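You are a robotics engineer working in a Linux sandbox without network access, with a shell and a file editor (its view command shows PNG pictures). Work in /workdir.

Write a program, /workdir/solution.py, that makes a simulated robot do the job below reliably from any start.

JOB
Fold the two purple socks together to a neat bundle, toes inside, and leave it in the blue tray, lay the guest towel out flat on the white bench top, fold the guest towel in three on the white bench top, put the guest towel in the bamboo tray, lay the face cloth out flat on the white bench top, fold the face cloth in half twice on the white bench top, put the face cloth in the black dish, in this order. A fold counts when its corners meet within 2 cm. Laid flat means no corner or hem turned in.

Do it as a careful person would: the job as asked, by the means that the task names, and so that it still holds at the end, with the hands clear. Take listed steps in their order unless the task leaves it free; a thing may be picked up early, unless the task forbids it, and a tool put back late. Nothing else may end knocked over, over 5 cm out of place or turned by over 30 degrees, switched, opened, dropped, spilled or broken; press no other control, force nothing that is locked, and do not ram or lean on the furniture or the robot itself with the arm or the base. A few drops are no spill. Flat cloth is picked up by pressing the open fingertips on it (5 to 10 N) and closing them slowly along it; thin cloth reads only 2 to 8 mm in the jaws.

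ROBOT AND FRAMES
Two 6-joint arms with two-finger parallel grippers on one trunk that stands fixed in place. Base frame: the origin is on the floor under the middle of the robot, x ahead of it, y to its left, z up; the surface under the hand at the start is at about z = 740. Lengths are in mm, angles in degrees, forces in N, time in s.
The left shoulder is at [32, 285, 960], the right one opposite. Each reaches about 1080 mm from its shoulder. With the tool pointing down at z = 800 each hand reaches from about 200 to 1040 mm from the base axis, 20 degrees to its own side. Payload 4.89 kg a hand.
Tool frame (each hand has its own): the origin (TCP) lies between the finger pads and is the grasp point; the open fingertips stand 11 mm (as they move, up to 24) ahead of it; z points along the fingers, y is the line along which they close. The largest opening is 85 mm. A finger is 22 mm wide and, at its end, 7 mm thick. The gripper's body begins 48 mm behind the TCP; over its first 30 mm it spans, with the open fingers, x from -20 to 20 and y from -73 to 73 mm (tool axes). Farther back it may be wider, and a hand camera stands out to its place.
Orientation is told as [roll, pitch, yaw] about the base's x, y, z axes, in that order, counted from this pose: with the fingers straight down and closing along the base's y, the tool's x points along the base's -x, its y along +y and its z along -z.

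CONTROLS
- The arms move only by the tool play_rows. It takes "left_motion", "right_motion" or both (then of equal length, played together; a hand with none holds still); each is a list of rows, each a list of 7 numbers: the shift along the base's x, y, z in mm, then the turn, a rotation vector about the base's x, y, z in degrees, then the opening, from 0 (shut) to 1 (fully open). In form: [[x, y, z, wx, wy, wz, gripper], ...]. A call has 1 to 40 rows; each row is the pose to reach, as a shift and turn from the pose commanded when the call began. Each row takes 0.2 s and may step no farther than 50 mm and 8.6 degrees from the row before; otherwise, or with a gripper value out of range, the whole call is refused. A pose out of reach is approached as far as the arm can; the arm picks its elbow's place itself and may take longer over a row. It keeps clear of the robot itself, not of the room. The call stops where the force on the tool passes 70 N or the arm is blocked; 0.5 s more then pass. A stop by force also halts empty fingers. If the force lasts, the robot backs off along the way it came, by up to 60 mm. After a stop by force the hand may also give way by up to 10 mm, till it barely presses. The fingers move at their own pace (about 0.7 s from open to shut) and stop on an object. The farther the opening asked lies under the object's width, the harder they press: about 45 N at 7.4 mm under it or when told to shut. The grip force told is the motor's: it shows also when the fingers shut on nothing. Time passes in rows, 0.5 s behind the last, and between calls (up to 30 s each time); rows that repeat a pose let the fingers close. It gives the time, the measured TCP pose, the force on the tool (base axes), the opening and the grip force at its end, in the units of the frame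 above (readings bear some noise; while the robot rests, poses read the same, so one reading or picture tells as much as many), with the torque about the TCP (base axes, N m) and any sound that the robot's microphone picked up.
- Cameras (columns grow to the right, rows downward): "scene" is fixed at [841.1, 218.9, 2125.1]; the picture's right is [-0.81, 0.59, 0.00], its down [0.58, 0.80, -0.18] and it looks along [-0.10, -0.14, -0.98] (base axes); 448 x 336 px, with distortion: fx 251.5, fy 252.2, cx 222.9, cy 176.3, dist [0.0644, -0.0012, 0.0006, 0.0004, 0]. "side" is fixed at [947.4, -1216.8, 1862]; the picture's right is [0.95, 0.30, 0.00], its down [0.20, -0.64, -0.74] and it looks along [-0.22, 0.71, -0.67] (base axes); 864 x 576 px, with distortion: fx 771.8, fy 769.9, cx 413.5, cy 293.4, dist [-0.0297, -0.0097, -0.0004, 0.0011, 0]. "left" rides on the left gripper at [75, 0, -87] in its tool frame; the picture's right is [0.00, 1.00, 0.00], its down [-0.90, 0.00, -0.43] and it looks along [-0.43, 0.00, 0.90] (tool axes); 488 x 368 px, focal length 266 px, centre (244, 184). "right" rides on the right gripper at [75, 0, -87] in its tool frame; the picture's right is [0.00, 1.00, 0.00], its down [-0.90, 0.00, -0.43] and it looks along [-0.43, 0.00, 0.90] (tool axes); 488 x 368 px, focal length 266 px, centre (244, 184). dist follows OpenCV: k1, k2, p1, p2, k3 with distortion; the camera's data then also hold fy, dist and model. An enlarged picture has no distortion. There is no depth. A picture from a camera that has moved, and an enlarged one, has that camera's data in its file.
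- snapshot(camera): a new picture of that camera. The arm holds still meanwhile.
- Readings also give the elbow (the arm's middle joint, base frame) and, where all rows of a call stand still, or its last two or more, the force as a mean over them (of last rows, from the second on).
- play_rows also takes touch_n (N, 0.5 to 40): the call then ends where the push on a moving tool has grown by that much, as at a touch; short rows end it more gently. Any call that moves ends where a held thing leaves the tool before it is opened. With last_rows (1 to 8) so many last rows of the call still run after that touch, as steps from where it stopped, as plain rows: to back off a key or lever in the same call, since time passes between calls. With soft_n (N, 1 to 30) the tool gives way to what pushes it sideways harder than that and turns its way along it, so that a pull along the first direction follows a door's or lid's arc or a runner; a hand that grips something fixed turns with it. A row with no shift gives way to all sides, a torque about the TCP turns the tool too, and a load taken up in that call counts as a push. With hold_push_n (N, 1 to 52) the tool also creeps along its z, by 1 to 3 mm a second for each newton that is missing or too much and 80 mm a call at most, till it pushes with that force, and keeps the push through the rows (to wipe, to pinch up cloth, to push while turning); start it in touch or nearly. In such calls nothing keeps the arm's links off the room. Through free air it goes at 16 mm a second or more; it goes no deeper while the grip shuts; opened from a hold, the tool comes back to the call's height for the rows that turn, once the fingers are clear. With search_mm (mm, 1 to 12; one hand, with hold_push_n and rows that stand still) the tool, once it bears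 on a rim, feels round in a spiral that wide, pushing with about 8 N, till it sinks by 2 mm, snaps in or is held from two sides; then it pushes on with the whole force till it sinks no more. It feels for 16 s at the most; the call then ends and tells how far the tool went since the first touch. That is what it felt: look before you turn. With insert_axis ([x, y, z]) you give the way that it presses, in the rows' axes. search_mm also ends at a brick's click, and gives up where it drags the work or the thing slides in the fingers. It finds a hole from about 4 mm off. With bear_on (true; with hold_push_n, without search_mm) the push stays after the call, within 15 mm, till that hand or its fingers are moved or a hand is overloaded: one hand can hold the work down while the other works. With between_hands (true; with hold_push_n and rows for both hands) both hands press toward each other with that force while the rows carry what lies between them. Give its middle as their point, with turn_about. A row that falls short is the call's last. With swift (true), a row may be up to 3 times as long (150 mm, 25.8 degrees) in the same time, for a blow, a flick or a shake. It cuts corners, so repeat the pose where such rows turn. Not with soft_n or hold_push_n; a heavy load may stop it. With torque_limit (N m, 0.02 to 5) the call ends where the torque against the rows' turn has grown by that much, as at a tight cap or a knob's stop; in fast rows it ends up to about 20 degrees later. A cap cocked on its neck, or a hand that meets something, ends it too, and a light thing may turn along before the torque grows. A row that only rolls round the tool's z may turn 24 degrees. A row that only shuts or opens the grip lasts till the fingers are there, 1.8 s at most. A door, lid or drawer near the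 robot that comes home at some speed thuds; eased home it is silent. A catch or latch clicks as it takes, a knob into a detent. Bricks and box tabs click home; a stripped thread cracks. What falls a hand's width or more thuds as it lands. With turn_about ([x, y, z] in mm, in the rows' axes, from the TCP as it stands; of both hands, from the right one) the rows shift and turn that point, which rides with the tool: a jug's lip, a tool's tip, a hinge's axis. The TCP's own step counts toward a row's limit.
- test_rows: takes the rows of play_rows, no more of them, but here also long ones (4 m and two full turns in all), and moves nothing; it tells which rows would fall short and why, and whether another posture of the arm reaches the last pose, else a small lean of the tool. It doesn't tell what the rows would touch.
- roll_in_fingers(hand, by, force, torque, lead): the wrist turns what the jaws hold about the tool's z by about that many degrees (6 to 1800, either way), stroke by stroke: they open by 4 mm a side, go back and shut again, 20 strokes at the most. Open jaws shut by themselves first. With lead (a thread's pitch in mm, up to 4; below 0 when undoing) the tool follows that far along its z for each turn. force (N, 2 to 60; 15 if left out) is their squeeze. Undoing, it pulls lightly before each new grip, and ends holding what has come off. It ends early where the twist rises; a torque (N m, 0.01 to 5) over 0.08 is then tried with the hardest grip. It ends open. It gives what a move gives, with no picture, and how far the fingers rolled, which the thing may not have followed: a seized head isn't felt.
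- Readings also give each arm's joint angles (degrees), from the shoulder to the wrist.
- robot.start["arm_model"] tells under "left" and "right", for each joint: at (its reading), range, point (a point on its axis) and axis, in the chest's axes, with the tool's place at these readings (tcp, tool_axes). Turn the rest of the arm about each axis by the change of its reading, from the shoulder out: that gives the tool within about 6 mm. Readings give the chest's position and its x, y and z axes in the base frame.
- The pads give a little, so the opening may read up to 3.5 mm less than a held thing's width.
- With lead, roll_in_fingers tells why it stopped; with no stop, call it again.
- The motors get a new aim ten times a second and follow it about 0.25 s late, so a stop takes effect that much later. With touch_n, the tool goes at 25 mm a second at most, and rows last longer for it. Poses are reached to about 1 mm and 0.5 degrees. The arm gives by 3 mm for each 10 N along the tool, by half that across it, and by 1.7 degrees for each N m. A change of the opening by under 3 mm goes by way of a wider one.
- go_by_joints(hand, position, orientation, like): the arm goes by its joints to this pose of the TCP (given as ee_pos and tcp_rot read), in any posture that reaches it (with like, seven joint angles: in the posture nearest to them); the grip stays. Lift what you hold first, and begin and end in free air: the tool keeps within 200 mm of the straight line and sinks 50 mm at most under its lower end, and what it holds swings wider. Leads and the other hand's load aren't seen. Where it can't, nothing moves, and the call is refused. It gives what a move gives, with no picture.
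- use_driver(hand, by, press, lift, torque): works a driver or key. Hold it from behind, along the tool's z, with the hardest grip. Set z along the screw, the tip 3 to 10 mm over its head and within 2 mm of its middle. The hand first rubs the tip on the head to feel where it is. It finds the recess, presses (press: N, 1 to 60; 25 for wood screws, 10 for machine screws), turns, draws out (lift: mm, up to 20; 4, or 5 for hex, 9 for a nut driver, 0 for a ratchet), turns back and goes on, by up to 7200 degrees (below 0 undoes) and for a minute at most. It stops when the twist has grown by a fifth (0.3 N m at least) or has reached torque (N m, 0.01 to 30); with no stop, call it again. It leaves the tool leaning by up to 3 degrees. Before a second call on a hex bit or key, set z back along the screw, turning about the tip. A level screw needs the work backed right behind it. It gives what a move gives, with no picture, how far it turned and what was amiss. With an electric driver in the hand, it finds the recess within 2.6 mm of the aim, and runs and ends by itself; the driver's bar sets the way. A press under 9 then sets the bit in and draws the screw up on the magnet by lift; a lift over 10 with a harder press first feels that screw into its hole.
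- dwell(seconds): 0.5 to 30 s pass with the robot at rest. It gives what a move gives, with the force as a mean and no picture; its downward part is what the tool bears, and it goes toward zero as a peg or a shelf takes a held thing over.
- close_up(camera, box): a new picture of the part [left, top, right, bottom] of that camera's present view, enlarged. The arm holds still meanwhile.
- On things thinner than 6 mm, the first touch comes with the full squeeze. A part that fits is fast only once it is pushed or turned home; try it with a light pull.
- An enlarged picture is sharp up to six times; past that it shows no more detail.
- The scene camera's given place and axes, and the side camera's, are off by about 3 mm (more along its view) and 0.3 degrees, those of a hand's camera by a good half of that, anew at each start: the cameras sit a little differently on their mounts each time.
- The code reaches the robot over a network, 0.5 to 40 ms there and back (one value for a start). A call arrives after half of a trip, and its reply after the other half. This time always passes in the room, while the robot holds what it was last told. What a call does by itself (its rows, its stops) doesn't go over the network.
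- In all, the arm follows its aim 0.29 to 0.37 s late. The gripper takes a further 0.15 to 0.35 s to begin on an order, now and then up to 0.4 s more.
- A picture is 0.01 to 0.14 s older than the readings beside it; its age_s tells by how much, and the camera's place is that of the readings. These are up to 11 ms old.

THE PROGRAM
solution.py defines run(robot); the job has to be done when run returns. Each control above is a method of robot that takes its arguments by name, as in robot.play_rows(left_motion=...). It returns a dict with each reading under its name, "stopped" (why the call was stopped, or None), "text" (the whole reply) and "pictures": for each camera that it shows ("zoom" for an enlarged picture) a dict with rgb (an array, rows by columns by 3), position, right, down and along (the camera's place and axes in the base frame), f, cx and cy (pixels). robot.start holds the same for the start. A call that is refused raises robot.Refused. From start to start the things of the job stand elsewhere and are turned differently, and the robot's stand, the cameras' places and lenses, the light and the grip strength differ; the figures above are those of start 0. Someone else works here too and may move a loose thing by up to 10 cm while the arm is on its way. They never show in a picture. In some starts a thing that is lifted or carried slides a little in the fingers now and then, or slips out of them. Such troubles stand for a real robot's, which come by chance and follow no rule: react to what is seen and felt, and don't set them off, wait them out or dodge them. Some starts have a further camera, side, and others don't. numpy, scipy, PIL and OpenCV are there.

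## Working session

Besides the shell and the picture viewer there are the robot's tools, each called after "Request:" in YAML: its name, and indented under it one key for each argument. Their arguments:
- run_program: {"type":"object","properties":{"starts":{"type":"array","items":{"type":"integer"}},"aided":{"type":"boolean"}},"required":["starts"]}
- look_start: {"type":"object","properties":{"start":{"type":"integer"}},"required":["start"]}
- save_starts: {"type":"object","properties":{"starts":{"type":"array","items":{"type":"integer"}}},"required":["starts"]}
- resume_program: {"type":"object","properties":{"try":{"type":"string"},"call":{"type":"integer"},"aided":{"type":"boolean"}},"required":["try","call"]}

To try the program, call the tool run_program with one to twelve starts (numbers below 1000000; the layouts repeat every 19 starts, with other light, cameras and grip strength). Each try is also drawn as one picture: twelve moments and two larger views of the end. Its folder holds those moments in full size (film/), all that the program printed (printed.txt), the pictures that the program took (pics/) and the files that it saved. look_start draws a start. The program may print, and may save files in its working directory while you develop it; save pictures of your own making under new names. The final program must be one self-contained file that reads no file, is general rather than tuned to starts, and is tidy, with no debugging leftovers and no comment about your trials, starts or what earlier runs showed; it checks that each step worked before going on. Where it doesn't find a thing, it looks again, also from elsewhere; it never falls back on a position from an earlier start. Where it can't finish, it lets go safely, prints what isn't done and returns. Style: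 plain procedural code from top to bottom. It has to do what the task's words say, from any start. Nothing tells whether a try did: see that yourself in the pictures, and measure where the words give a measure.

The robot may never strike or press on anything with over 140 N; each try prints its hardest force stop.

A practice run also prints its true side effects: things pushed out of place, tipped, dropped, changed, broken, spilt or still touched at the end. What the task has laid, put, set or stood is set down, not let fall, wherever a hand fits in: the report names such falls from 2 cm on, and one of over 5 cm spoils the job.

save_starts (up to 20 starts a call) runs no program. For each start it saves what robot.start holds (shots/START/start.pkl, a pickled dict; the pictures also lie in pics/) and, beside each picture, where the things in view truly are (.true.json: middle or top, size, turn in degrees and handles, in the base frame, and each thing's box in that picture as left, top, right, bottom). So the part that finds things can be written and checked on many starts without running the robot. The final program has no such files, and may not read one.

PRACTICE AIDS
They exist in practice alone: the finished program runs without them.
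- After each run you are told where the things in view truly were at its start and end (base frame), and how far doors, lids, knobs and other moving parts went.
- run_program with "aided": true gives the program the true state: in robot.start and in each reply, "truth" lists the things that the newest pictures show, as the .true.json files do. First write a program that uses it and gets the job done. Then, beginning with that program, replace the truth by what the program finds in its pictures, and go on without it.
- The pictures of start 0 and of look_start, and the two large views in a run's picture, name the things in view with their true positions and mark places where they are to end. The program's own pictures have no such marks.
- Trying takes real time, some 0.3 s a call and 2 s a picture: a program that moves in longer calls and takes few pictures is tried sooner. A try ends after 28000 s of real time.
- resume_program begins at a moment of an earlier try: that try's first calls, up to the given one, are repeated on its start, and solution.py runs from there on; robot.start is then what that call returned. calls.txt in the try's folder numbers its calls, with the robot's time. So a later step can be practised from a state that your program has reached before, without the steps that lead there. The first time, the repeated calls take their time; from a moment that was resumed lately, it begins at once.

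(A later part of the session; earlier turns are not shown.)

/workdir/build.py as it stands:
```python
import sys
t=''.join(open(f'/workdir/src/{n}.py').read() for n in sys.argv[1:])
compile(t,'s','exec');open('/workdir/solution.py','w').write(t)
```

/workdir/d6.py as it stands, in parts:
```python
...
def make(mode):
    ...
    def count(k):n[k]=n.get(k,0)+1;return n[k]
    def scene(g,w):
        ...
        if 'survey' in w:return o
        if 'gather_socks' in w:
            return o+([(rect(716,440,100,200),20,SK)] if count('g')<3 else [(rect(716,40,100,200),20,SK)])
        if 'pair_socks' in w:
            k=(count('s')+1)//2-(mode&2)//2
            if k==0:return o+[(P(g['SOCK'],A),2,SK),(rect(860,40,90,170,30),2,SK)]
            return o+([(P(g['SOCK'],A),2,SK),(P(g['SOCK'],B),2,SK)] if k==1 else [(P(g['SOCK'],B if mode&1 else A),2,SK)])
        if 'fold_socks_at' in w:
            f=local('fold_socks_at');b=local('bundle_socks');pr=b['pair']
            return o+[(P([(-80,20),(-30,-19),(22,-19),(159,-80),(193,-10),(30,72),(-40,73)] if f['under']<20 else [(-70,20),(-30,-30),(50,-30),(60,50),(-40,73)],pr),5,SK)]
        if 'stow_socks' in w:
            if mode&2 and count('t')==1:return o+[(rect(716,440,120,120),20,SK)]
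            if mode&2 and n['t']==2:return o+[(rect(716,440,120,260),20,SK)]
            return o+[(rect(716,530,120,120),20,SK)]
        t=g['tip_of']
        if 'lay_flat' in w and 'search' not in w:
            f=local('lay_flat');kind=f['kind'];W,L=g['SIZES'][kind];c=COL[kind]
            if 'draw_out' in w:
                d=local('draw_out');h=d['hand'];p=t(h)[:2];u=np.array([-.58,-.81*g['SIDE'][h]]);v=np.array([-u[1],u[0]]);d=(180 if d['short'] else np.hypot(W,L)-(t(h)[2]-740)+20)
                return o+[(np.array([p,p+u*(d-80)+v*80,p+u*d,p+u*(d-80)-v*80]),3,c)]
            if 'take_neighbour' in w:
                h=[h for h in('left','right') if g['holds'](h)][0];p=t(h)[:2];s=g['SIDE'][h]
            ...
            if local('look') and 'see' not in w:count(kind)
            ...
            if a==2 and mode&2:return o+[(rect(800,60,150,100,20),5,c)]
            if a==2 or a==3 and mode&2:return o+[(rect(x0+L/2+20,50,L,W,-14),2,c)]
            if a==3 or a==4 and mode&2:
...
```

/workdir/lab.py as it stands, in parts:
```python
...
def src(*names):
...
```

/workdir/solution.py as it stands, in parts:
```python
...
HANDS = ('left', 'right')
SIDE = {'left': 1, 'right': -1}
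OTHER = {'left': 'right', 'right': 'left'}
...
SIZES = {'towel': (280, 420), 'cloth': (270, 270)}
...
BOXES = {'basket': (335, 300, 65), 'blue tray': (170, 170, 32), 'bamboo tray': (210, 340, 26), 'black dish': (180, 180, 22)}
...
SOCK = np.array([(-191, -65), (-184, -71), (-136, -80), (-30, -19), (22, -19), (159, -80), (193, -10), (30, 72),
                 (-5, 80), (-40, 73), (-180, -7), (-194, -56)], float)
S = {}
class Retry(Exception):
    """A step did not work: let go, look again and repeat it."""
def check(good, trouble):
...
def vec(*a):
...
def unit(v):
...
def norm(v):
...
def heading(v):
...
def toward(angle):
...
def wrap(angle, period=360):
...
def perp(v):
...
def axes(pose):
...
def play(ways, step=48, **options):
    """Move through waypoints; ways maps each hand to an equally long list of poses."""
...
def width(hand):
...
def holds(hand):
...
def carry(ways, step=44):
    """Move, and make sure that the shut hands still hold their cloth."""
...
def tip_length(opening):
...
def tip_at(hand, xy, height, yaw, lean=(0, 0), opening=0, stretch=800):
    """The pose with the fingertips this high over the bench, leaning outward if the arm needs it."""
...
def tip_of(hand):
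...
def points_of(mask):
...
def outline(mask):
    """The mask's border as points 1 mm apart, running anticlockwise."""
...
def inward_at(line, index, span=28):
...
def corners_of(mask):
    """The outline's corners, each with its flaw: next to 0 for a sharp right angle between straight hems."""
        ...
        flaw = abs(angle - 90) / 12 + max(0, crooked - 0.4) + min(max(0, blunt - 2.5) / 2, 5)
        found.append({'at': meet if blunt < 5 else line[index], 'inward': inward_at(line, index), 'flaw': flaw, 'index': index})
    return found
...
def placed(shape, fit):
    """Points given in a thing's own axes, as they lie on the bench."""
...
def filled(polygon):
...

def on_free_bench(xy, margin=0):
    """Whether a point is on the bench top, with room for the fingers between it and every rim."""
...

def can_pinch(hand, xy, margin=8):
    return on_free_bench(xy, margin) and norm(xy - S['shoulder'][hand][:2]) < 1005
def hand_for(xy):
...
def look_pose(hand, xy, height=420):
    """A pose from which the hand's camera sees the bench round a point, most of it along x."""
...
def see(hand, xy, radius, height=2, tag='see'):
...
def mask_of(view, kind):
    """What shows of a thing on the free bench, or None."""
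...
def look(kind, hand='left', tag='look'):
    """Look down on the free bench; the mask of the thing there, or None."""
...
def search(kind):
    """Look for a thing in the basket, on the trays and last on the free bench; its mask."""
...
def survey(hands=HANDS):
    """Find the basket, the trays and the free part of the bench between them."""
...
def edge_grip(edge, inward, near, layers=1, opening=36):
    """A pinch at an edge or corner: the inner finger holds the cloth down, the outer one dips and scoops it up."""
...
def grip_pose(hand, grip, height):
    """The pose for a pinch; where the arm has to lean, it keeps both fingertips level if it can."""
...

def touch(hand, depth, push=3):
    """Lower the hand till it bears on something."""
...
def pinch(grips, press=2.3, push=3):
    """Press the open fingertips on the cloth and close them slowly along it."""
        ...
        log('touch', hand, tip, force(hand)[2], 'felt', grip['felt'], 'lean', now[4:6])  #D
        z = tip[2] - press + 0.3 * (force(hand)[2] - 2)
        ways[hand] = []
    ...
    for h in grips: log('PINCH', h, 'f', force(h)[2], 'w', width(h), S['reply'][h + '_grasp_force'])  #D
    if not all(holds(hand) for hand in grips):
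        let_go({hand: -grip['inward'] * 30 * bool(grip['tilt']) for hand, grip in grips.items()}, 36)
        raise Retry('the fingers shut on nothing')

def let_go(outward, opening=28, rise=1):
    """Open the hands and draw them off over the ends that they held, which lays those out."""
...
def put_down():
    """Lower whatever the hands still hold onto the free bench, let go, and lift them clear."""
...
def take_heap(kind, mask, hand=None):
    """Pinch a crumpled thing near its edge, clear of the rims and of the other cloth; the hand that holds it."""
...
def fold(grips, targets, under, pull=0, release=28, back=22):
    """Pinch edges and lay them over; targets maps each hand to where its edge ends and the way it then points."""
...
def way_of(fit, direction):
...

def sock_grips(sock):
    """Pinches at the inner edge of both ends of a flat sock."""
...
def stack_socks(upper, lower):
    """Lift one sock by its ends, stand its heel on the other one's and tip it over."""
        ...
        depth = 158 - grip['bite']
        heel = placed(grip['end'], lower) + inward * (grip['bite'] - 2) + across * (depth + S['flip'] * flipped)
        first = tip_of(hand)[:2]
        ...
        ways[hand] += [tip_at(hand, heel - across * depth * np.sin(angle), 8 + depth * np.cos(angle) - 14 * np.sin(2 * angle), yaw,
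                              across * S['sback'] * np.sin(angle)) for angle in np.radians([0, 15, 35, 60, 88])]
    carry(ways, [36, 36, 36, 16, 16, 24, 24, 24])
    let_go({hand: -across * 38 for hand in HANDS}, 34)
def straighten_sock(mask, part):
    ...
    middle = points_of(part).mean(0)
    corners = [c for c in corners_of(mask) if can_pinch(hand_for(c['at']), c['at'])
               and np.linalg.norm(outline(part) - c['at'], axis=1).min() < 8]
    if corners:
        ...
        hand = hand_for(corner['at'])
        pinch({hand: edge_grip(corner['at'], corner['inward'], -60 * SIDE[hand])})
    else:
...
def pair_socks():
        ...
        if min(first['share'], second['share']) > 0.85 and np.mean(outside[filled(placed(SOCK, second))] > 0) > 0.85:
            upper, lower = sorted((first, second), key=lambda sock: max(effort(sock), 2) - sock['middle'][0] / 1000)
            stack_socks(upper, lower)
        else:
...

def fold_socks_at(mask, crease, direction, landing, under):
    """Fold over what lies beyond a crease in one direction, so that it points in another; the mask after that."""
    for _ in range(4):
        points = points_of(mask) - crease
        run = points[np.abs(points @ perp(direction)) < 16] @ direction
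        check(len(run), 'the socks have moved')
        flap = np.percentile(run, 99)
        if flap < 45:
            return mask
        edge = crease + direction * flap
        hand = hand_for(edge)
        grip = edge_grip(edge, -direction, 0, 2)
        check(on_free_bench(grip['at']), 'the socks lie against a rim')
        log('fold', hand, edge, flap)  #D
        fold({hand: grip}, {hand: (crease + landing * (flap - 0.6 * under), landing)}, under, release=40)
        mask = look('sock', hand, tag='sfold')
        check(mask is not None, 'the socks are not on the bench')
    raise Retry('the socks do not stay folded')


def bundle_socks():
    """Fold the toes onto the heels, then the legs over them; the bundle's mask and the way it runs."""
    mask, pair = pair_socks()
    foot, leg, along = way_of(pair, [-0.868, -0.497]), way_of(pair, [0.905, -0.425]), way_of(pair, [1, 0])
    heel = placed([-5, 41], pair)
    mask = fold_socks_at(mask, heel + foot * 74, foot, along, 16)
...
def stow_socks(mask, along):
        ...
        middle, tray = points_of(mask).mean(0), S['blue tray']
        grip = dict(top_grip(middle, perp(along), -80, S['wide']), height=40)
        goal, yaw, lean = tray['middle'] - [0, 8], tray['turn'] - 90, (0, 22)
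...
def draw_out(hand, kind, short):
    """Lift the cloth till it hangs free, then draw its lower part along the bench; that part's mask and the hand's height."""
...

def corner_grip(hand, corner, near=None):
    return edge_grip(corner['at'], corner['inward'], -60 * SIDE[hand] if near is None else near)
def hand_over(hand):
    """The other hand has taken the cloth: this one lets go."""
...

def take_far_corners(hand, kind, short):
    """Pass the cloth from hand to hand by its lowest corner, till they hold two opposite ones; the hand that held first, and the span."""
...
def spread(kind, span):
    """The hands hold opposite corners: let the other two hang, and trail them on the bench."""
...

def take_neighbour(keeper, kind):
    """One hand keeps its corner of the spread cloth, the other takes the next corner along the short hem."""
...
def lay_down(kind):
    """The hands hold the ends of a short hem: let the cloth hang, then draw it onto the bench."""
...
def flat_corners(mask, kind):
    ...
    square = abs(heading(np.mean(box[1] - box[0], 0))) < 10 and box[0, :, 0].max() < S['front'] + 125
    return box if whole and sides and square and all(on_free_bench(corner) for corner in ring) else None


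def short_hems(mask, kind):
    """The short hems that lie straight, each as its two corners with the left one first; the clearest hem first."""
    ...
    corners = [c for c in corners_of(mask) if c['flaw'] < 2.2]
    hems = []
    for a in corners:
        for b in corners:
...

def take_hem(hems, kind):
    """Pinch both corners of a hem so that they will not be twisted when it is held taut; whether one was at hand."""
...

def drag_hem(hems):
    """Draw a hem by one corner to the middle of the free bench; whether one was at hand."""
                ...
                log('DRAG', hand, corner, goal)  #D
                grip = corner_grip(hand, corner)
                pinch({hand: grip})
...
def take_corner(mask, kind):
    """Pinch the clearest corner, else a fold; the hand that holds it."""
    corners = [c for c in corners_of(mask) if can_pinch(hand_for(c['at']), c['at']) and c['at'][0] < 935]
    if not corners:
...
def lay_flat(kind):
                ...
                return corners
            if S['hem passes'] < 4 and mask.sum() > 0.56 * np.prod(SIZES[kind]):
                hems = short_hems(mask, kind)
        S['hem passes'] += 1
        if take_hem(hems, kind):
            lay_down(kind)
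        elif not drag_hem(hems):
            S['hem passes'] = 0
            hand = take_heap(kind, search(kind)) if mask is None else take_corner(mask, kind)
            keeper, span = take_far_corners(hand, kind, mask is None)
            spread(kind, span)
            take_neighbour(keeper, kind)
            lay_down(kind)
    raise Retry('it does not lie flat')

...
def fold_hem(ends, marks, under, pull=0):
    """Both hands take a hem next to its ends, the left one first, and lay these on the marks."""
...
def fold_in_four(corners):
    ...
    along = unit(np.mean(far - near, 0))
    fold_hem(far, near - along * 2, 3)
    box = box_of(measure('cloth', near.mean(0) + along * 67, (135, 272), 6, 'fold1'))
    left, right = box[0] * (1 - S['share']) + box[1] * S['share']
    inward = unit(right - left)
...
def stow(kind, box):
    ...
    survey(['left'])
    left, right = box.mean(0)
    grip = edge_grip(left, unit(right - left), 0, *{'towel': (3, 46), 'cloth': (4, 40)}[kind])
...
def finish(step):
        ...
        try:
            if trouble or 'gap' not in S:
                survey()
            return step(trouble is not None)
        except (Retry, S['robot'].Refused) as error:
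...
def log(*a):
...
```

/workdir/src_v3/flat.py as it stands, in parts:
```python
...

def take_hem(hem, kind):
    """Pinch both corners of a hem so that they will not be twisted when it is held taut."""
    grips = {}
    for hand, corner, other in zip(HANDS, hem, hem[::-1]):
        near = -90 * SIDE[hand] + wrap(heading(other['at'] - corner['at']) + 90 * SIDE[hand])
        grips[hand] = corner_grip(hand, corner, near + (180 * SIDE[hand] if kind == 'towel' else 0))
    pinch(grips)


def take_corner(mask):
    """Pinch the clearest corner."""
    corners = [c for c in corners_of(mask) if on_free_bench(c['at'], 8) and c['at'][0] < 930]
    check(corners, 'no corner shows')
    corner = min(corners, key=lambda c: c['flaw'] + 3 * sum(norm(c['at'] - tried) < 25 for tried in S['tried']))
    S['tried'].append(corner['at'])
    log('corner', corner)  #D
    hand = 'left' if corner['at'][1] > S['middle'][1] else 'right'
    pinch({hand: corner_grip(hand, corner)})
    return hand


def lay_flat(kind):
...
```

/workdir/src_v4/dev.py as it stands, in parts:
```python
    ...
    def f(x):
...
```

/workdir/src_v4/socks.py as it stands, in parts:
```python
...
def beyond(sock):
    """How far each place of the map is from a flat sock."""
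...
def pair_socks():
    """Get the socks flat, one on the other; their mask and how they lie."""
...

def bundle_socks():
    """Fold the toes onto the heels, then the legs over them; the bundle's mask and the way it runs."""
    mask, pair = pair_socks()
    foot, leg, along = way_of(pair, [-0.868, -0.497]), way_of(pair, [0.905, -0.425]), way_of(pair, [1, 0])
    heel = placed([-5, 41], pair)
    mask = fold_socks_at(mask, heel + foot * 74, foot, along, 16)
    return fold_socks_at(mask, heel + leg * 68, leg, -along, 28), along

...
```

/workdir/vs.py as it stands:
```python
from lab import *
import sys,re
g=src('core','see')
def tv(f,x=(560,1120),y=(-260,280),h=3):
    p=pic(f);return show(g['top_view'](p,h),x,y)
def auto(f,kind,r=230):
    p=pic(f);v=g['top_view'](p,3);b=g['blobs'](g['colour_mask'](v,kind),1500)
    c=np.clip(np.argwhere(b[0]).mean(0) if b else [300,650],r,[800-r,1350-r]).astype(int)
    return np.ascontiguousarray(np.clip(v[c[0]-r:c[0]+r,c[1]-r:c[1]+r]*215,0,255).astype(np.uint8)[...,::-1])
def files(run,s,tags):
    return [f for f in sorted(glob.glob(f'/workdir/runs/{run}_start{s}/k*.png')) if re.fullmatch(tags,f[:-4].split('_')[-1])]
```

```bash
cd /workdir; python - <<'E'
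import re
def sub(f,a,b,n=1):
    t=open(f'src/{f}.py').read();assert t.count(a)>=1,(f,a[:60]);assert n!=1 or t.count(a)==1,(f,a[:60],t.count(a));open(f'src/{f}.py','w').write(t.replace(a,b))
def cut(f,name,new):
    t=open(f'src/{f}.py').read();m=re.search(rf'^def {name}\(.*?(?=^def |^# -----|\Z)',t,re.S|re.M);assert m,name
    open(f'src/{f}.py','w').write(t[:m.start()]+(new.strip('\n')+'\n\n\n' if new else '')+t[m.end():])
open('ed.py','w').write('''import re
def sub(f,a,b,n=1):
    t=open(f'/workdir/src/{f}.py').read();assert t.count(a)>=1,(f,a[:60]);assert n!=1 or t.count(a)==1,(f,a[:60],t.count(a));open(f'/workdir/src/{f}.py','w').write(t.replace(a,b))
def cut(f,name,new):
    t=open(f'/workdir/src/{f}.py').read();m=re.search(rf'^def {name}\\(.*?(?=^def |^# -----|\\Z)',t,re.S|re.M);assert m,name
    open(f'/workdir/src/{f}.py','w').write(t[:m.start()]+(new.strip('\\n')+'\\n\\n\\n' if new else '')+t[m.end():])
''')
cut('see','on_free_bench','''
def rim_gap(points, name):
    """How far points lie outside the rim of a tray or the basket."""
    along = toward(S[name]['turn'])
    local = (points - S[name]['middle']) @ np.array([along, perp(along)]).T
    return np.max(np.abs(local) - vec(BOXES[name][:2]) / 2, axis=-1)


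def on_free_bench(xy, margin):
    return xy[0] > S['front'] + 4 and all(rim_gap(xy, name) > margin for name in BOXES)
''')
cut('see','can_pinch','')
sub('see',"'flaw': flaw, 'index': index})","'angle': angle, 'flaw': flaw,\n                      'index': index})")
sub('grip','''def touch(hand''','''def has_room(hand, grip):
    """Whether a pinch is within reach, on the bench, and keeps the fingers and their links off every rim."""
    if not on_free_bench(grip['at'], 0) or norm(grip['at'] - S['shoulder'][hand][:2]) > 1005:
        return False
    pose, back = grip_pose(hand, grip, 0), np.arange(0, 121, 4)
    half_x, half_y = np.interp(back, (36, 60, 90, 115), (12, 20, 22, 42)), np.interp(back, (36, 47, 60), (9, 25, 32)) + pose[6] / 2
    hull = np.vstack([np.stack([x * half_x, y * half_y, tip_length(pose[6]) - back], 1) for x in (-1, 0, 1) for y in (-1, 0, 1)])
    hull = pose[:3] + hull @ axes(pose).T
    return all(np.all(rim_gap(hull[hull[:, 2] < S['top'] + size[2] + 3, :2], name) > 4) for name, size in BOXES.items())


def corner_grip(hand, corner, near=None):
    """A pinch at a corner, turned as far as it takes to clear the rims; None if there is no room for one."""
    near = -60 * SIDE[hand] if near is None else SIDE[hand] * np.clip(SIDE[hand] * near, -105, 55)
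    grips = (edge_grip(corner['at'], toward(heading(corner['inward']) + turn), near) for turn in (0, 18, -18, 35, -35))
    return next((grip for grip in grips if has_room(hand, grip)), None)


def touch(hand''')
cut('flat','corner_grip','')
sub('grip','''        z = tip[2] - press''','''        check(grip['felt'] < grip['height'] + 14, 'the hand came down on something else')
        z = tip[2] - press''')
sub('grip','''    if not all(holds(hand) for hand in grips):
        let_go({hand: -grip['inward'] * 30 * bool(grip['tilt']) for hand, grip in grips.items()}, 36)
        raise Retry('the fingers shut on nothing')''','''    if not all(holds(hand) and width(hand) < 26 for hand in grips):
        outward = {hand: -grip['inward'] * 20 * bool(grip['tilt']) for hand, grip in grips.items()}
        let_go(outward, max(grip['opening'] for grip in grips.values()))
        raise Retry('the fingers did not get the cloth')''')

# ---- flat
cut('flat','take_far_corners','''
def next_corner(corners, held):
    """Among the corners of the trailed face cloth, one whose hem runs straight to the hand; or None."""
    fitting = [c for c in corners if 250 < c['length'] < 310 and c['angle'] < 100 and c['flaw'] < 2.8
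               and 0.3 < c['inward'] @ unit(held - c['at']) < 0.95]
    return min(fitting, key=lambda c: c['flaw'], default=None)


def take_two_corners(hand, kind, short):
    """Pass the cloth from hand to hand by its lowest corner till it hangs its full length, then get both ends of a short hem."""
    diagonal = norm(SIZES[kind])
    for passes in range(8):
        mask, height = draw_out(hand, kind, short)
        held, other = tip_of(hand)[:2], OTHER[hand]
        corners = [dict(c, length=norm(c['at'] - held) + height - 20) for c in corners_of(mask)
                   if norm(c['at'] - held) > 95 and corner_grip(other, c)]
        check(corners, 'no corner shows')
        length = max(c['length'] for c in corners)
        log('length', length)  #D
        if length > diagonal - 36 - 4 * max(0, passes - 2):
            break
        tip = max((c for c in corners if c['length'] > length - 110), key=lambda c: c['length'] - 25 * c['flaw'])
        pinch({other: corner_grip(other, tip)})
        hand, short = hand_over(hand), False
    else:
        raise Retry('no corner came to hand')
    tip = max((c for c in corners if c['length'] > length - 45), key=lambda c: c['length'] - 8 * c['flaw'])
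    span = min(tip['length'], diagonal) - 72
    if kind == 'cloth':
        corner = next_corner(corners, held)
        if corner:
            log('NEXT', corner)  #D
            return pinch({other: corner_grip(other, corner, -90 * SIDE[other])})
        # Held off its corner, a square hangs with one of the two free corners below the other.
        line = outline(mask)
        index = min(((tip['index'] + k) % len(line) for k in (-75, 75)), key=lambda i: line[i][0] - SIDE[other] * line[i][1])
        tip, span = {'at': line[index], 'inward': inward_at(line, index, 20)}, span - 45
    grip = corner_grip(other, tip)
    check(grip, 'no room for the hand')
    pinch({other: grip})
    spread(kind, span)
    take_neighbour(hand, kind)
''')
cut('flat','take_neighbour','''
def corners_near(hand, kind, xy, radius):
    """Look round a point with the free hand; the corners there that it can pinch."""
    play({hand: [look_pose(hand, xy + [0, SIDE[hand] * 30], 300)]})
    mask = mask_of(see(hand, xy, radius, 3, 'apex'), kind)
    check(mask is not None, 'the cloth is not on the bench')
    return [corner for corner in corners_of(mask) if corner_grip(hand, corner)]


def take_neighbour(keeper, kind):
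    """One hand keeps its corner of the spread cloth, the other takes the next corner along the short hem."""
    hand, held = OTHER[keeper], tip_of(keeper)[:2]
    spot = vec(held[0] - 20, S['middle'][1] + SIDE[hand] * 130)
    carry({hand: [tip_at(hand, spot, 90, 0), tip_at(hand, spot, 25, 0)]})
    let_go({hand: np.zeros(2)}, 50)
    corners = [c for c in corners_near(hand, kind, held + [-150, SIDE[hand] * 170], 190)
               if 110 < norm(c['at'] - held) < SIZES[kind][0] + 5 and c['at'][0] < held[0] - 50]
    log('apex', held, corners)  #D
    check(corners, 'the next corner does not show')
    corner = min(corners, key=lambda c: c['at'][0] + 8 * c['flaw'])
    pinch({hand: corner_grip(hand, corner, -90 * SIDE[hand])})
''')
sub('flat',"all(on_free_bench(corner) for corner in ring)","all(on_free_bench(corner, 24) for corner in ring)")
cut('flat','short_hems','''
def hem_grip(hand, corner, toward_other, kind):
    """A pinch at the end of a hem that will not be twisted when the hem is held taut."""
    turn = wrap(heading(toward_other) + 90 * SIDE[hand])
    return corner_grip(hand, corner, turn + SIDE[hand] * (90 if kind == 'towel' else -90))


def best_hem(mask, kind):
    """The handiest of the short hems that lie straight, as the corner for each hand; or None."""
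    line, wide = outline(mask), SIZES[kind][0]
    corners = [c for c in corners_of(mask) if c['flaw'] < 2.2]
    hems = []
    for a in corners:
        for b in corners:
            length, run = norm(a['at'] - b['at']), (b['index'] - a['index']) % len(line)
            if wide - 30 < length < wide + 20 and run < 1.06 * length:
                hems += [dict(zip(HANDS, ends)) for ends in ((a, b), (b, a)) if ends[0]['at'][1] - ends[1]['at'][1] > -70
                         and all(corner_grip(hand, corner) for hand, corner in zip(HANDS, ends))]

    def cost(hem):
        apart = hem['left']['at'][1] - hem['right']['at'][1]
        return sum(c['flaw'] + norm(c['at'] - S['shoulder'][hand][:2]) / 300 for hand, c in hem.items()) - apart / 60 + 3 * (apart < 130)

    return min(hems, key=cost, default=None)
''')
cut('flat','take_hem','''
def take_hem(hem, kind):
    """Pinch both corners of a hem. If it runs away from the robot, its near end is first swung aside."""
    log('HEM', hem)  #D
    grips = {hand: hem_grip(hand, hem[hand], hem[OTHER[hand]]['at'] - hem[hand]['at'], kind) for hand in HANDS}
    if hem['left']['at'][1] - hem['right']['at'][1] > 130:
        return pinch(grips)
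    first, second = sorted(HANDS, key=lambda hand: hem[hand]['at'][0])
    far, side = hem[second]['at'], SIDE[first]
    pinch({first: grips[first]})
    start, aside = tip_of(first)[:2], far + [-80, side * 185]
    aside = vec(min(aside[0], 880), np.clip(aside[1], S['gap'][0] - 40, S['gap'][1] + 40))
    yaw = grips[first]['yaw'] + wrap(heading(far - aside) - heading(far - start))
    yaw = side * np.clip(side * yaw, -170, 135)
    carry({first: [tip_at(first, start + unit(far - start) * 50, 90, grips[first]['yaw']), tip_at(first, aside, 90, yaw, (0, -20 * side))]}, 30)
    corners = [c for c in corners_near(second, kind, far, 130) if norm(c['at'] - far) < 70]
    log('second', far, corners)  #D
    check(corners, 'the next corner does not show')
    corner = min(corners, key=lambda c: norm(c['at'] - far) + 5 * c['flaw'])
    pinch({second: hem_grip(second, corner, aside - corner['at'], kind)})
''')
cut('flat','drag_hem','')
sub('flat',"if can_pinch(hand_for(c['at']), c['at']) and c['at'][0] < 935]","if c['at'][0] < 935 and corner_grip(hand_for(c['at']), c)]")
sub('flat',"        hems = []\n        if mask is not None:","        hem = None\n        if mask is not None:")
sub('flat',"""> 0.56 * np.prod(SIZES[kind]):
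                hems = short_hems(mask, kind)
        S['hem passes'] += 1
        if take_hem(hems, kind):
            lay_down(kind)
        elif not drag_hem(hems):
            S['hem passes'] = 0
            hand = take_heap(kind, search(kind)) if mask is None else take_corner(mask, kind)
            keeper, span = take_far_corners(hand, kind, mask is None)
            spread(kind, span)
            take_neighbour(keeper, kind)
            lay_down(kind)
""","""> 0.4 * np.prod(SIZES[kind]):
                hem = best_hem(mask, kind)
        S['hem passes'] = S['hem passes'] + 1 if hem else 0
        if hem:
            take_hem(hem, kind)
        elif mask is None:
            take_two_corners(take_heap(kind, search(kind)), kind, True)
        else:
            take_two_corners(take_corner(mask, kind), kind, False)
        lay_down(kind)
""")
# ---- socks
cut('socks','effort','''
def effort(upper, lower):
    """How awkward it is to lift one sock and to fold the other: next to 0 if the hands stand upright and clear of the rims."""
    lifting = max(norm(grip_pose(hand, grip, 0)[4:6] - grip['inward'] * grip['tilt']) + 30 * (not has_room(hand, grip))
                  for hand, grip in sock_grips(upper).items())
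    flat = filled(placed(SOCK, lower))
    cramped = sum(end_grip(flat, placed(end, lower), way_of(lower, way))[1] for end, way in ((TOE, FOOT), (CUFF, LEG)))
    return max(lifting, 2) + cramped / 8 - upper['middle'][0] / 1000
''')
sub('socks','''def sock_grips(sock):''','''def reach_of(mask, origin, direction):
    """How far a mask goes on from a point in one direction."""
    points = points_of(mask) - origin
    run = points[np.abs(points @ perp(direction)) < 16] @ direction
    return np.percentile(run, 99) if len(run) else 0


def end_grip(mask, end, direction):
    """A pinch at the toes or the cuffs, turned as far as it takes to clear the rims, and that turn."""
    centre = end - direction * 38
    for turn in (0, 15, -15, 30, -30, 45, -45, 60, -60):
        outward = toward(heading(direction) + turn)
        edge = centre + outward * reach_of(mask, centre, outward)
        grip = dict(edge_grip(edge, -outward, turn - 25 * SIDE[hand_for(end)], 2), edge=edge)
        if has_room(hand_for(end), grip):
            return grip, abs(turn)
    return None, 180


def sock_grips(sock):''')
sub('socks',"""            upper, lower = sorted((first, second), key=lambda sock: max(effort(sock), 2) - sock['middle'][0] / 1000)
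            stack_socks(upper, lower)""","""            log('effort', effort(first, second), effort(second, first))  #D
            stack_socks(*min((first, second), (second, first), key=lambda socks: effort(*socks)))""")
sub('socks',"if can_pinch(hand_for(c['at']), c['at'])\n","if corner_grip(hand_for(c['at']), c)\n")
sub('socks',"edge_grip(corner['at'], corner['inward'], -60 * SIDE[hand])","corner_grip(hand, corner)")
cut('socks','fold_socks_at','''
def fold_socks_at(mask, crease, direction, landing, under):
    """Fold over what lies beyond a crease in one direction, so that it points in another; the mask after that."""
    mirror = np.outer(landing, direction) - np.outer(perp(landing), perp(direction))
    for _ in range(5):
        flap = reach_of(mask, crease, direction)
        check(flap > -45, 'the socks have moved')
        if flap < 45:
            return mask
        hand = hand_for(crease + direction * flap)
        grip, turn = end_grip(mask, crease + direction * flap, direction)
        check(grip, 'the socks lie against a rim')
        log('fold', hand, grip['edge'], flap, 'turn', turn)  #D
        edge = crease + mirror @ (grip['edge'] - crease) - landing * 0.6 * under
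        try:
            fold({hand: grip}, {hand: (edge, mirror @ -grip['inward'])}, under, release=40)
        except Retry as trouble:
            log('RETRY', trouble)  #D
            put_down()
        mask = look('sock', hand, tag='sfold')
        check(mask is not None, 'the socks are not on the bench')
    raise Retry('the socks do not stay folded')
''')
sub('socks',"""    foot, leg, along = way_of(pair, [-0.868, -0.497]), way_of(pair, [0.905, -0.425]), way_of(pair, [1, 0])
    heel = placed([-5, 41], pair)""","""    foot, leg, along = way_of(pair, FOOT), way_of(pair, LEG), way_of(pair, [1, 0])
    heel = placed(HEEL, pair)""")
sub('core',"S = {}\n","TOE, HEEL, CUFF, FOOT, LEG = (-186, -63), (-5, 41), (176, -45), (-0.868, -0.497), (0.905, -0.425)\nS = {}\n")
sub('socks',"depth + S['flip'] * flipped","depth + 12 * flipped")
sub('socks',"yaw,\n                              across * S['sback'] * np.sin(angle)) for","yaw)\n                       for")
sub('socks',"S['wide']","68")
# ---- folds
sub('folds',"    fold_hem(far, near - along * 2, 3)","    # Set a little to the right, the upper layer makes up for its shorter way round the second fold.\n    fold_hem(far, near - along * 2 - perp(along) * 4, 3)")
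sub('folds',"box[0] * (1 - S['share']) + box[1] * S['share']","box.mean(0)")
sub('main',"""            if trouble or 'gap' not in S:
                survey()
""","""            survey()
""")
E
cat > src/var.py <<'E'

def variant():
    global TIME_LIMIT, do_towel, do_cloth
    TIME_LIMIT = 260
    r = np.random.default_rng(int(S['robot'].start['pictures']['left']['rgb'].astype(np.int64).sum()))
    v = {'over': r.choice([5, 9]), 'lax': 1}
    S.update(v); log(v)
    do_towel = do_cloth = lambda again: None
E
python build.py core see grip socks flat folds main dev var; grep -n "can_pinch\|on_free_bench\|short_hems" solution.py; sed -n '/^def stack_socks/,/^def straighten/p' solution.py
```

```text
436:def on_free_bench(xy, margin):
587:    if not on_free_bench(grip['at'], 0) or norm(grip['at'] - S['shoulder'][hand][:2]) > 1005:
1053:    return box if whole and sides and square and all(on_free_bench(corner, 24) for corner in ring) else None
def stack_socks(upper, lower):
    """Lift one sock by its ends, stand its heel on the other one's and tip it over."""
    grips = sock_grips(upper)
    pinch(grips)
    across, back = way_of(lower, [0, 1]), way_of(upper, [0, 1])
    flipped = upper['mirror'] != lower['mirror']
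    ways = {}
    for hand, grip in grips.items():
        inward = way_of(lower, grip['way'])
        yaw = grip['yaw'] + wrap(heading(-inward if flipped else inward) - heading(grip['inward']))
        depth = 158 - grip['bite']
        heel = placed(grip['end'], lower) + inward * (grip['bite'] - 2) + across * (depth + 12 * flipped)
        first = tip_of(hand)[:2]
        ways[hand] = [tip_at(hand, first + back * 0.5 * depth, 0.8 * depth, grip['yaw']),
                      tip_at(hand, first + back * 0.6 * depth, depth + 45, grip['yaw']),
                      tip_at(hand, heel + across * 10, depth + 45, yaw)]
        ways[hand] += [tip_at(hand, heel - across * depth * np.sin(angle), 8 + depth * np.cos(angle) - 14 * np.sin(2 * angle), yaw)
                       for angle in np.radians([0, 15, 35, 60, 88])]
    carry(ways, [36, 36, 36, 16, 16, 24, 24, 24])
    let_go({hand: -across * 38 for hand in HANDS}, 34)


def straighten_sock(mask, part):
```

```bash
cd /workdir; cat > src/var.py <<'E'

def variant():
    global TIME_LIMIT, do_towel, do_cloth
    TIME_LIMIT = 400
    r = np.random.default_rng(int(S['robot'].start['pictures']['left']['rgb'].astype(np.int64).sum()))
    v = {'over': r.choice([5, 9]), 'lax': 1}
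    S.update(v); log(v)
    do_towel = lambda again: None
E
cat > src/var0.py <<'E'

def variant():
    S.update({'over': 7, 'lax': 0})
E
python build.py core see grip socks flat folds main dev var0; sed -i "s/if a==2 or a==3 and mode&2:return o+\[(rect(x0+L\/2+20,50,L,W,-14),2,c)\]/if a==2 or a==3 and mode\&2:return o+[(rect(800,10,L*.9 if kind=='towel' else L,W,90 if mode\&1 else -80),2,c)] if kind=='towel' else o+[(np.array([[640,-130],[910,-110],[890,80],[700,60],[630,0]])*[1,1-2*(mode\&1)],2,c)]/" d6.py; sed -i "s/            if 'take_neighbour' in w:/            if 'take_hem' in w:\n                d=local('take_hem');p=d['far'];q=d['aside'];u=(q-p)\/np.linalg.norm(q-p);v=np.array([-u[1],u[0]]);v=v*np.sign(-v[0])\n                return o+[(np.array([p,p+u*100,p+u*100+v*100,p+v*100]),3,c)]\n            if 'take_neighbour' in w:/" d6.py; (timeout 550 python d6.py 0 0 > /tmp/d0.txt 2>&1; timeout 550 python d6.py 0 1 > /tmp/d1.txt 2>&1); cut -c1-200 /tmp/d0.txt /tmp/d1.txt | grep -vE "^.*BOX|share"
```

```text
mode 0
Done.
sim s 482 calls 235
73s/14: STEP the socks bundled in the blue tray None
171s/30: HEM {left: {at: [905.6, 220.7], inward: [-0.6, -0.8], angle: 90.2, flaw: 0.0, index: 1033}, right: {at: [628.6, 172.6], inward: [0.8, -0.6], angle: 89.9, flaw: 0.0, index: 1314}}
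213s/35: HEM {left: {at: [611.9, 151.0], inward: [0.7, -0.7], angle: 90.6, flaw: 0.1, index: 1086}, right: {at: [611.0, -131.0], inward: [0.7, 0.7], angle: 90.0, flaw: 0.0, index: 1}}
241s/40: FLAT
296s/48: STEP the guest towel folded in the bamboo tray None
378s/60: HEM {left: {at: [910.1, -110.2], inward: [-0.8, 0.6], angle: 88.7, flaw: 0.1, index: 393}, right: {at: [639.8, -130.6], inward: [0.7, 0.8], angle: 89.9, flaw: 0.0, index: 122}}
409s/65: HEM {left: {at: [640.0, 145.0], inward: [0.7, -0.7], angle: 90.0, flaw: 0.0, index: 772}, right: {at: [640.0, -125.0], inward: [0.7, 0.7], angle: 90.0, flaw: 0.0, index: 0}}
432s/70: FLAT
479s/77: STEP the face cloth folded in the black dish None

mode 1
Not done: the socks bundled in the blue tray, the guest towel folded in the bamboo tray, the face cloth folded in the black dish - the socks lie against a rim
sim s 381 calls 280
35s/9: RETRY the socks lie against a rim
90s/20: RETRY the socks lie against a rim
119s/27: RETRY the socks lie against a rim
148s/34: RETRY the socks lie against a rim
176s/42: RETRY the socks lie against a rim
205s/48: RETRY the socks lie against a rim
234s/54: RETRY the socks lie against a rim
262s/61: RETRY the socks lie against a rim
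291s/68: RETRY the socks lie against a rim
320s/75: RETRY the socks lie against a rim
348s/81: RETRY the socks lie against a rim
377s/88: RETRY the socks lie against a rim
381s/88: STEP the socks bundled in the blue tray the socks lie against a rim
```

```bash
cd /workdir; head -20 /tmp/dry/log.txt | cut -c1-220; cat > m1.py <<'E'
# room for the end grips on all saved starts, from the first sock pictures of runs
from vs import *
import json,re
g=src('core','see','grip','socks');S=g['S']
for d in sorted(glob.glob('runs/011_start*')):
    L=open(d+'/log.txt').read()
    for n in g['BOXES']:
        m=re.search(n+r' \{middle: \[([-\d.]+), ([-\d.]+)\], turn: ([-\d.]+)',L);S[n]={'middle':np.array([float(m[1]),float(m[2])]),'turn':float(m[3]),'mirror':1}
    S['front']=580;S['gap']=g['rim_of']('basket')[:,1].max(),223;S['middle']=np.array([757,np.mean(S['gap'])])
    ms=re.findall(r'\{middle: \[([-\d.]+), ([-\d.]+)\], turn: ([-\d.]+), mirror: (-?1)',re.search(r'socks \{.*',L)[0])
    socks=[{'middle':np.array([float(m[0]),float(m[1])]),'turn':float(m[2]),'mirror':int(m[3])} for m in ms]
    o=[]
    for a,b in (socks,socks[::-1]):
        flat=g['filled'](g['placed'](g['SOCK'],b))
        o.append(f"lower x{b['middle'][0]:.0f} eff {g['effort'](a,b):.1f} turns {[g['end_grip'](flat,g['placed'](e,b),g['way_of'](b,w))[1] for e,w in ((g['TOE'],g['FOOT']),(g['CUFF'],g['LEG']))]} room {[g['has_room'](h,q) for h,q in g['sock_grips'](a).items()]}")
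    print(d[-3:],*o,sep=' | ')
E
python m1.py
```

```text
2s/0: blue tray {middle: [716.0, 531.0], turn: 3.2, mirror: 1, share: 1.0}
2s/1: bamboo tray {middle: [940.0, 435.0], turn: -2.5, mirror: 1, share: 1.0}
2s/1: black dish {middle: [708.0, 313.0], turn: 0.0, mirror: 1, share: 1.0}
2s/1: basket {middle: [800.0, -370.0], turn: 3.2, mirror: 1, share: 1.0}
2s/1: front 583.0 gap [-210.7, 223.0]
4s/3: socks {middle: [700.0, 1.0], turn: 285.5, mirror: 1, share: 1.0} {middle: [900.0, -19.0], turn: 254.5, mirror: -1, share: 1.0} 69320 263.1
4s/3: effort 23.8 34.7
8s/4: touch left [601.1, 129.2, 744.0] 2.5 felt 4.8 lean [4.8, 1.3]
9s/4: touch right [682.8, -171.5, 744.0] 2.5 felt 4.8 lean [5.0, -0.1]
11s/5: PINCH left f 0.0 w 4 40
11s/5: PINCH right f 0.0 w 4 40
21s/8: socks {middle: [900.0, -20.0], turn: 254.5, mirror: -1, share: 1.0} {middle: [899.0, -21.0], turn: 256.0, mirror: -1, share: 1.0} 34432 2.2
21s/8: fold left [1010.7, 143.2] 135.5 turn 0
25s/8: touch left [999.4, 131.9, 742.5] 2.5 felt 3.2 lean [10.5, -20.6]
27s/8: PINCH left f 0.0 w 4 40
31s/9: laid [[889.3, -42.7, 761.0]] [[0.0, 0.0, 0.0]]
35s/9: RETRY the socks lie against a rim
41s/10: blue tray {middle: [716.0, 531.0], turn: 3.2, mirror: 1, share: 1.0}
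41s/10: bamboo tray {middle: [940.0, 435.0], turn: -2.5, mirror: 1, share: 1.0}
41s/11: black dish {middle: [708.0, 313.0], turn: 0.0, mirror: 1, share: 1.0}
100 | lower x729 eff 6.7 turns [0, 45] room [True, True] | lower x939 eff 8.8 turns [0, 60] room [True, True]
101 | lower x870 eff 8.8 turns [0, 60] room [True, True] | lower x661 eff 10.1 turns [0, 0] room [True, True]
102 | lower x870 eff 1.3 turns [0, 0] room [True, True] | lower x728 eff 16.1 turns [0, 0] room [True, True]
103 | lower x728 eff 1.1 turns [0, 0] room [True, True] | lower x940 eff 5.0 turns [30, 0] room [True, True]
106 | lower x659 eff 1.1 turns [0, 0] room [True, True] | lower x937 eff 1.3 turns [0, 0] room [True, True]
108 | lower x939 eff 1.3 turns [0, 0] room [True, True] | lower x729 eff 1.1 turns [0, 0] room [True, True]
111 | lower x936 eff 1.3 turns [0, 0] room [True, True] | lower x726 eff 1.1 turns [0, 0] room [True, True]
t95 | lower x937 eff 5.1 turns [30, 0] room [True, True] | lower x657 eff 2.9 turns [15, 0] room [True, True]
t96 | lower x658 eff 4.8 turns [30, 0] room [True, True] | lower x938 eff 1.3 turns [0, 0] room [True, True]
t97 | lower x939 eff 6.9 turns [0, 45] room [True, True] | lower x728 eff 1.1 turns [0, 0] room [True, True]
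t98 | lower x868 eff 6.9 turns [0, 45] room [True, True] | lower x727 eff 15.8 turns [0, 45] room [True, True]
t99 | lower x935 eff 5.1 turns [0, 30] room [True, True] | lower x657 eff 1.1 turns [0, 0] room [True, True]
```

```bash
cd /workdir; python - <<'E'
from ed import *
cut('socks','fold_socks_at','''
def pull_socks(mask, way):
    """Draw the socks a little along the bench by their leading end."""
    middle = points_of(mask).mean(0)
    end = middle + way * reach_of(mask, middle, way)
    hand, grip = hand_for(end), end_grip(mask, end, way)[0]
    check(grip, 'the socks lie against a rim')
    pinch({hand: grip})
    start = tip_of(hand)[:2]
    carry({hand: [tip_at(hand, start + way * by, grip['felt'] + 7, grip['yaw']) for by in (0, 45)]}, 16)
    let_go({hand: way * 38 * on_free_bench(start + way * 83, 50)}, 34)


def fold_socks_at(mask, pair, limb, length, under, most_turn):
    """Fold the feet or the legs over toward the other end, this far from the heel; the mask after that."""
    direction, landing = way_of(pair, limb), way_of(pair, [-np.sign(limb[0]), 0])
    mirror = np.outer(landing, direction) - np.outer(perp(landing), perp(direction))
    for _ in range(6):
        crease = placed(HEEL, pair) + direction * length
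        flap = reach_of(mask, crease - direction * 30, direction) - 30
        check(flap > -25, 'the socks have moved')
        if flap < 45:
            return mask
        hand, before = hand_for(crease + direction * flap), points_of(mask).mean(0)
        grip, turn = end_grip(mask, crease + direction * flap, direction)
        log('fold', hand, crease + direction * flap, flap, 'turn', turn)  #D
        try:
            if turn > most_turn:
                pull_socks(mask, landing)
            else:
                edge = crease + mirror @ (grip['edge'] - crease) - landing * 0.6 * under
                fold({hand: grip}, {hand: (edge, mirror @ -grip['inward'])}, under, release=40)
        except Retry as trouble:
            log('RETRY', trouble)  #D
            put_down()
        mask = look('sock', hand, tag='sfold')
        check(mask is not None, 'the socks are not on the bench')
        if turn > most_turn:
            pair['middle'] = pair['middle'] + points_of(mask).mean(0) - before
    raise Retry('the socks do not stay folded')
''')
cut('socks','bundle_socks','''
def bundle_socks():
    """Fold the toes onto the heels, then the legs over them; the bundle's mask and the way it runs."""
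    mask, pair = pair_socks()
    mask = fold_socks_at(mask, pair, FOOT, 74, 16, 60)
    return fold_socks_at(mask, pair, LEG, 68, 28, S['most']), way_of(pair, [1, 0])
''')
sub('socks',"    flat = filled(placed(SOCK, lower))\n","    flat = beyond(lower) < 8\n")
sub('var',"'lax': 1}","'lax': 1, 'most': r.choice([15, 15, 60])}")
sub('var0',"'lax': 0}","'lax': 0, 'most': 15}")
E
python - <<'E'
t=open('/workdir/d6.py').read()
t=t.replace("b=local('bundle_socks');pr=b['pair']","pr=f['pair']\n            if f['turn']>f['most_turn']:return o+[(P([(-80,20),(-30,-19),(22,-19),(159,-80),(193,-10),(30,72),(-40,73)] if f['under']>20 else g['SOCK'],pr)+f['landing']*40,5,SK)]")
open('/workdir/d6.py','w').write(t)
E
python build.py core see grip socks flat folds main dev var0; (timeout 550 python d6.py 0 1 > /tmp/d1.txt 2>&1); cut -c1-200 /tmp/d1.txt | grep -vE "^.*BOX|share"; grep -E " fold " /tmp/dry/log.txt
```

```text
mode 1
Done.
sim s 497 calls 244
83s/18: STEP the socks bundled in the blue tray None
181s/34: HEM {left: {at: [659.0, -180.0], inward: [0.7, 0.7], angle: 90.0, flaw: 0.0, index: 0}, right: {at: [941.0, -180.0], inward: [-0.7, 0.7], angle: 90.0, flaw: 0.0, index: 281}}
227s/42: HEM {left: {at: [611.9, 151.0], inward: [0.7, -0.7], angle: 90.6, flaw: 0.1, index: 1086}, right: {at: [611.0, -131.0], inward: [0.7, 0.7], angle: 90.0, flaw: 0.0, index: 1}}
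255s/46: FLAT
310s/54: STEP the guest towel folded in the bamboo tray None
392s/65: HEM {left: {at: [639.9, 130.0], inward: [0.6, -0.8], angle: 90.2, flaw: 0.0, index: 744}, right: {at: [910.2, 109.7], inward: [-0.8, -0.6], angle: 88.1, flaw: 0.2, index: 473}}
424s/69: HEM {left: {at: [640.0, 145.0], inward: [0.7, -0.7], angle: 90.0, flaw: 0.0, index: 772}, right: {at: [640.0, -125.0], inward: [0.7, 0.7], angle: 90.0, flaw: 0.0, index: 0}}
446s/72: FLAT
494s/78: STEP the face cloth folded in the black dish None

21s/10: fold left [1010.8, 143.2] 135.5 turn 0
35s/12: fold right [895.6, -202.7] 133.3 turn 180
47s/13: fold right [906.4, -161.7] 133.3 turn 0
```

```bash
cd /workdir; python build.py core see grip socks flat folds main dev var
```

```text
(no output)
```

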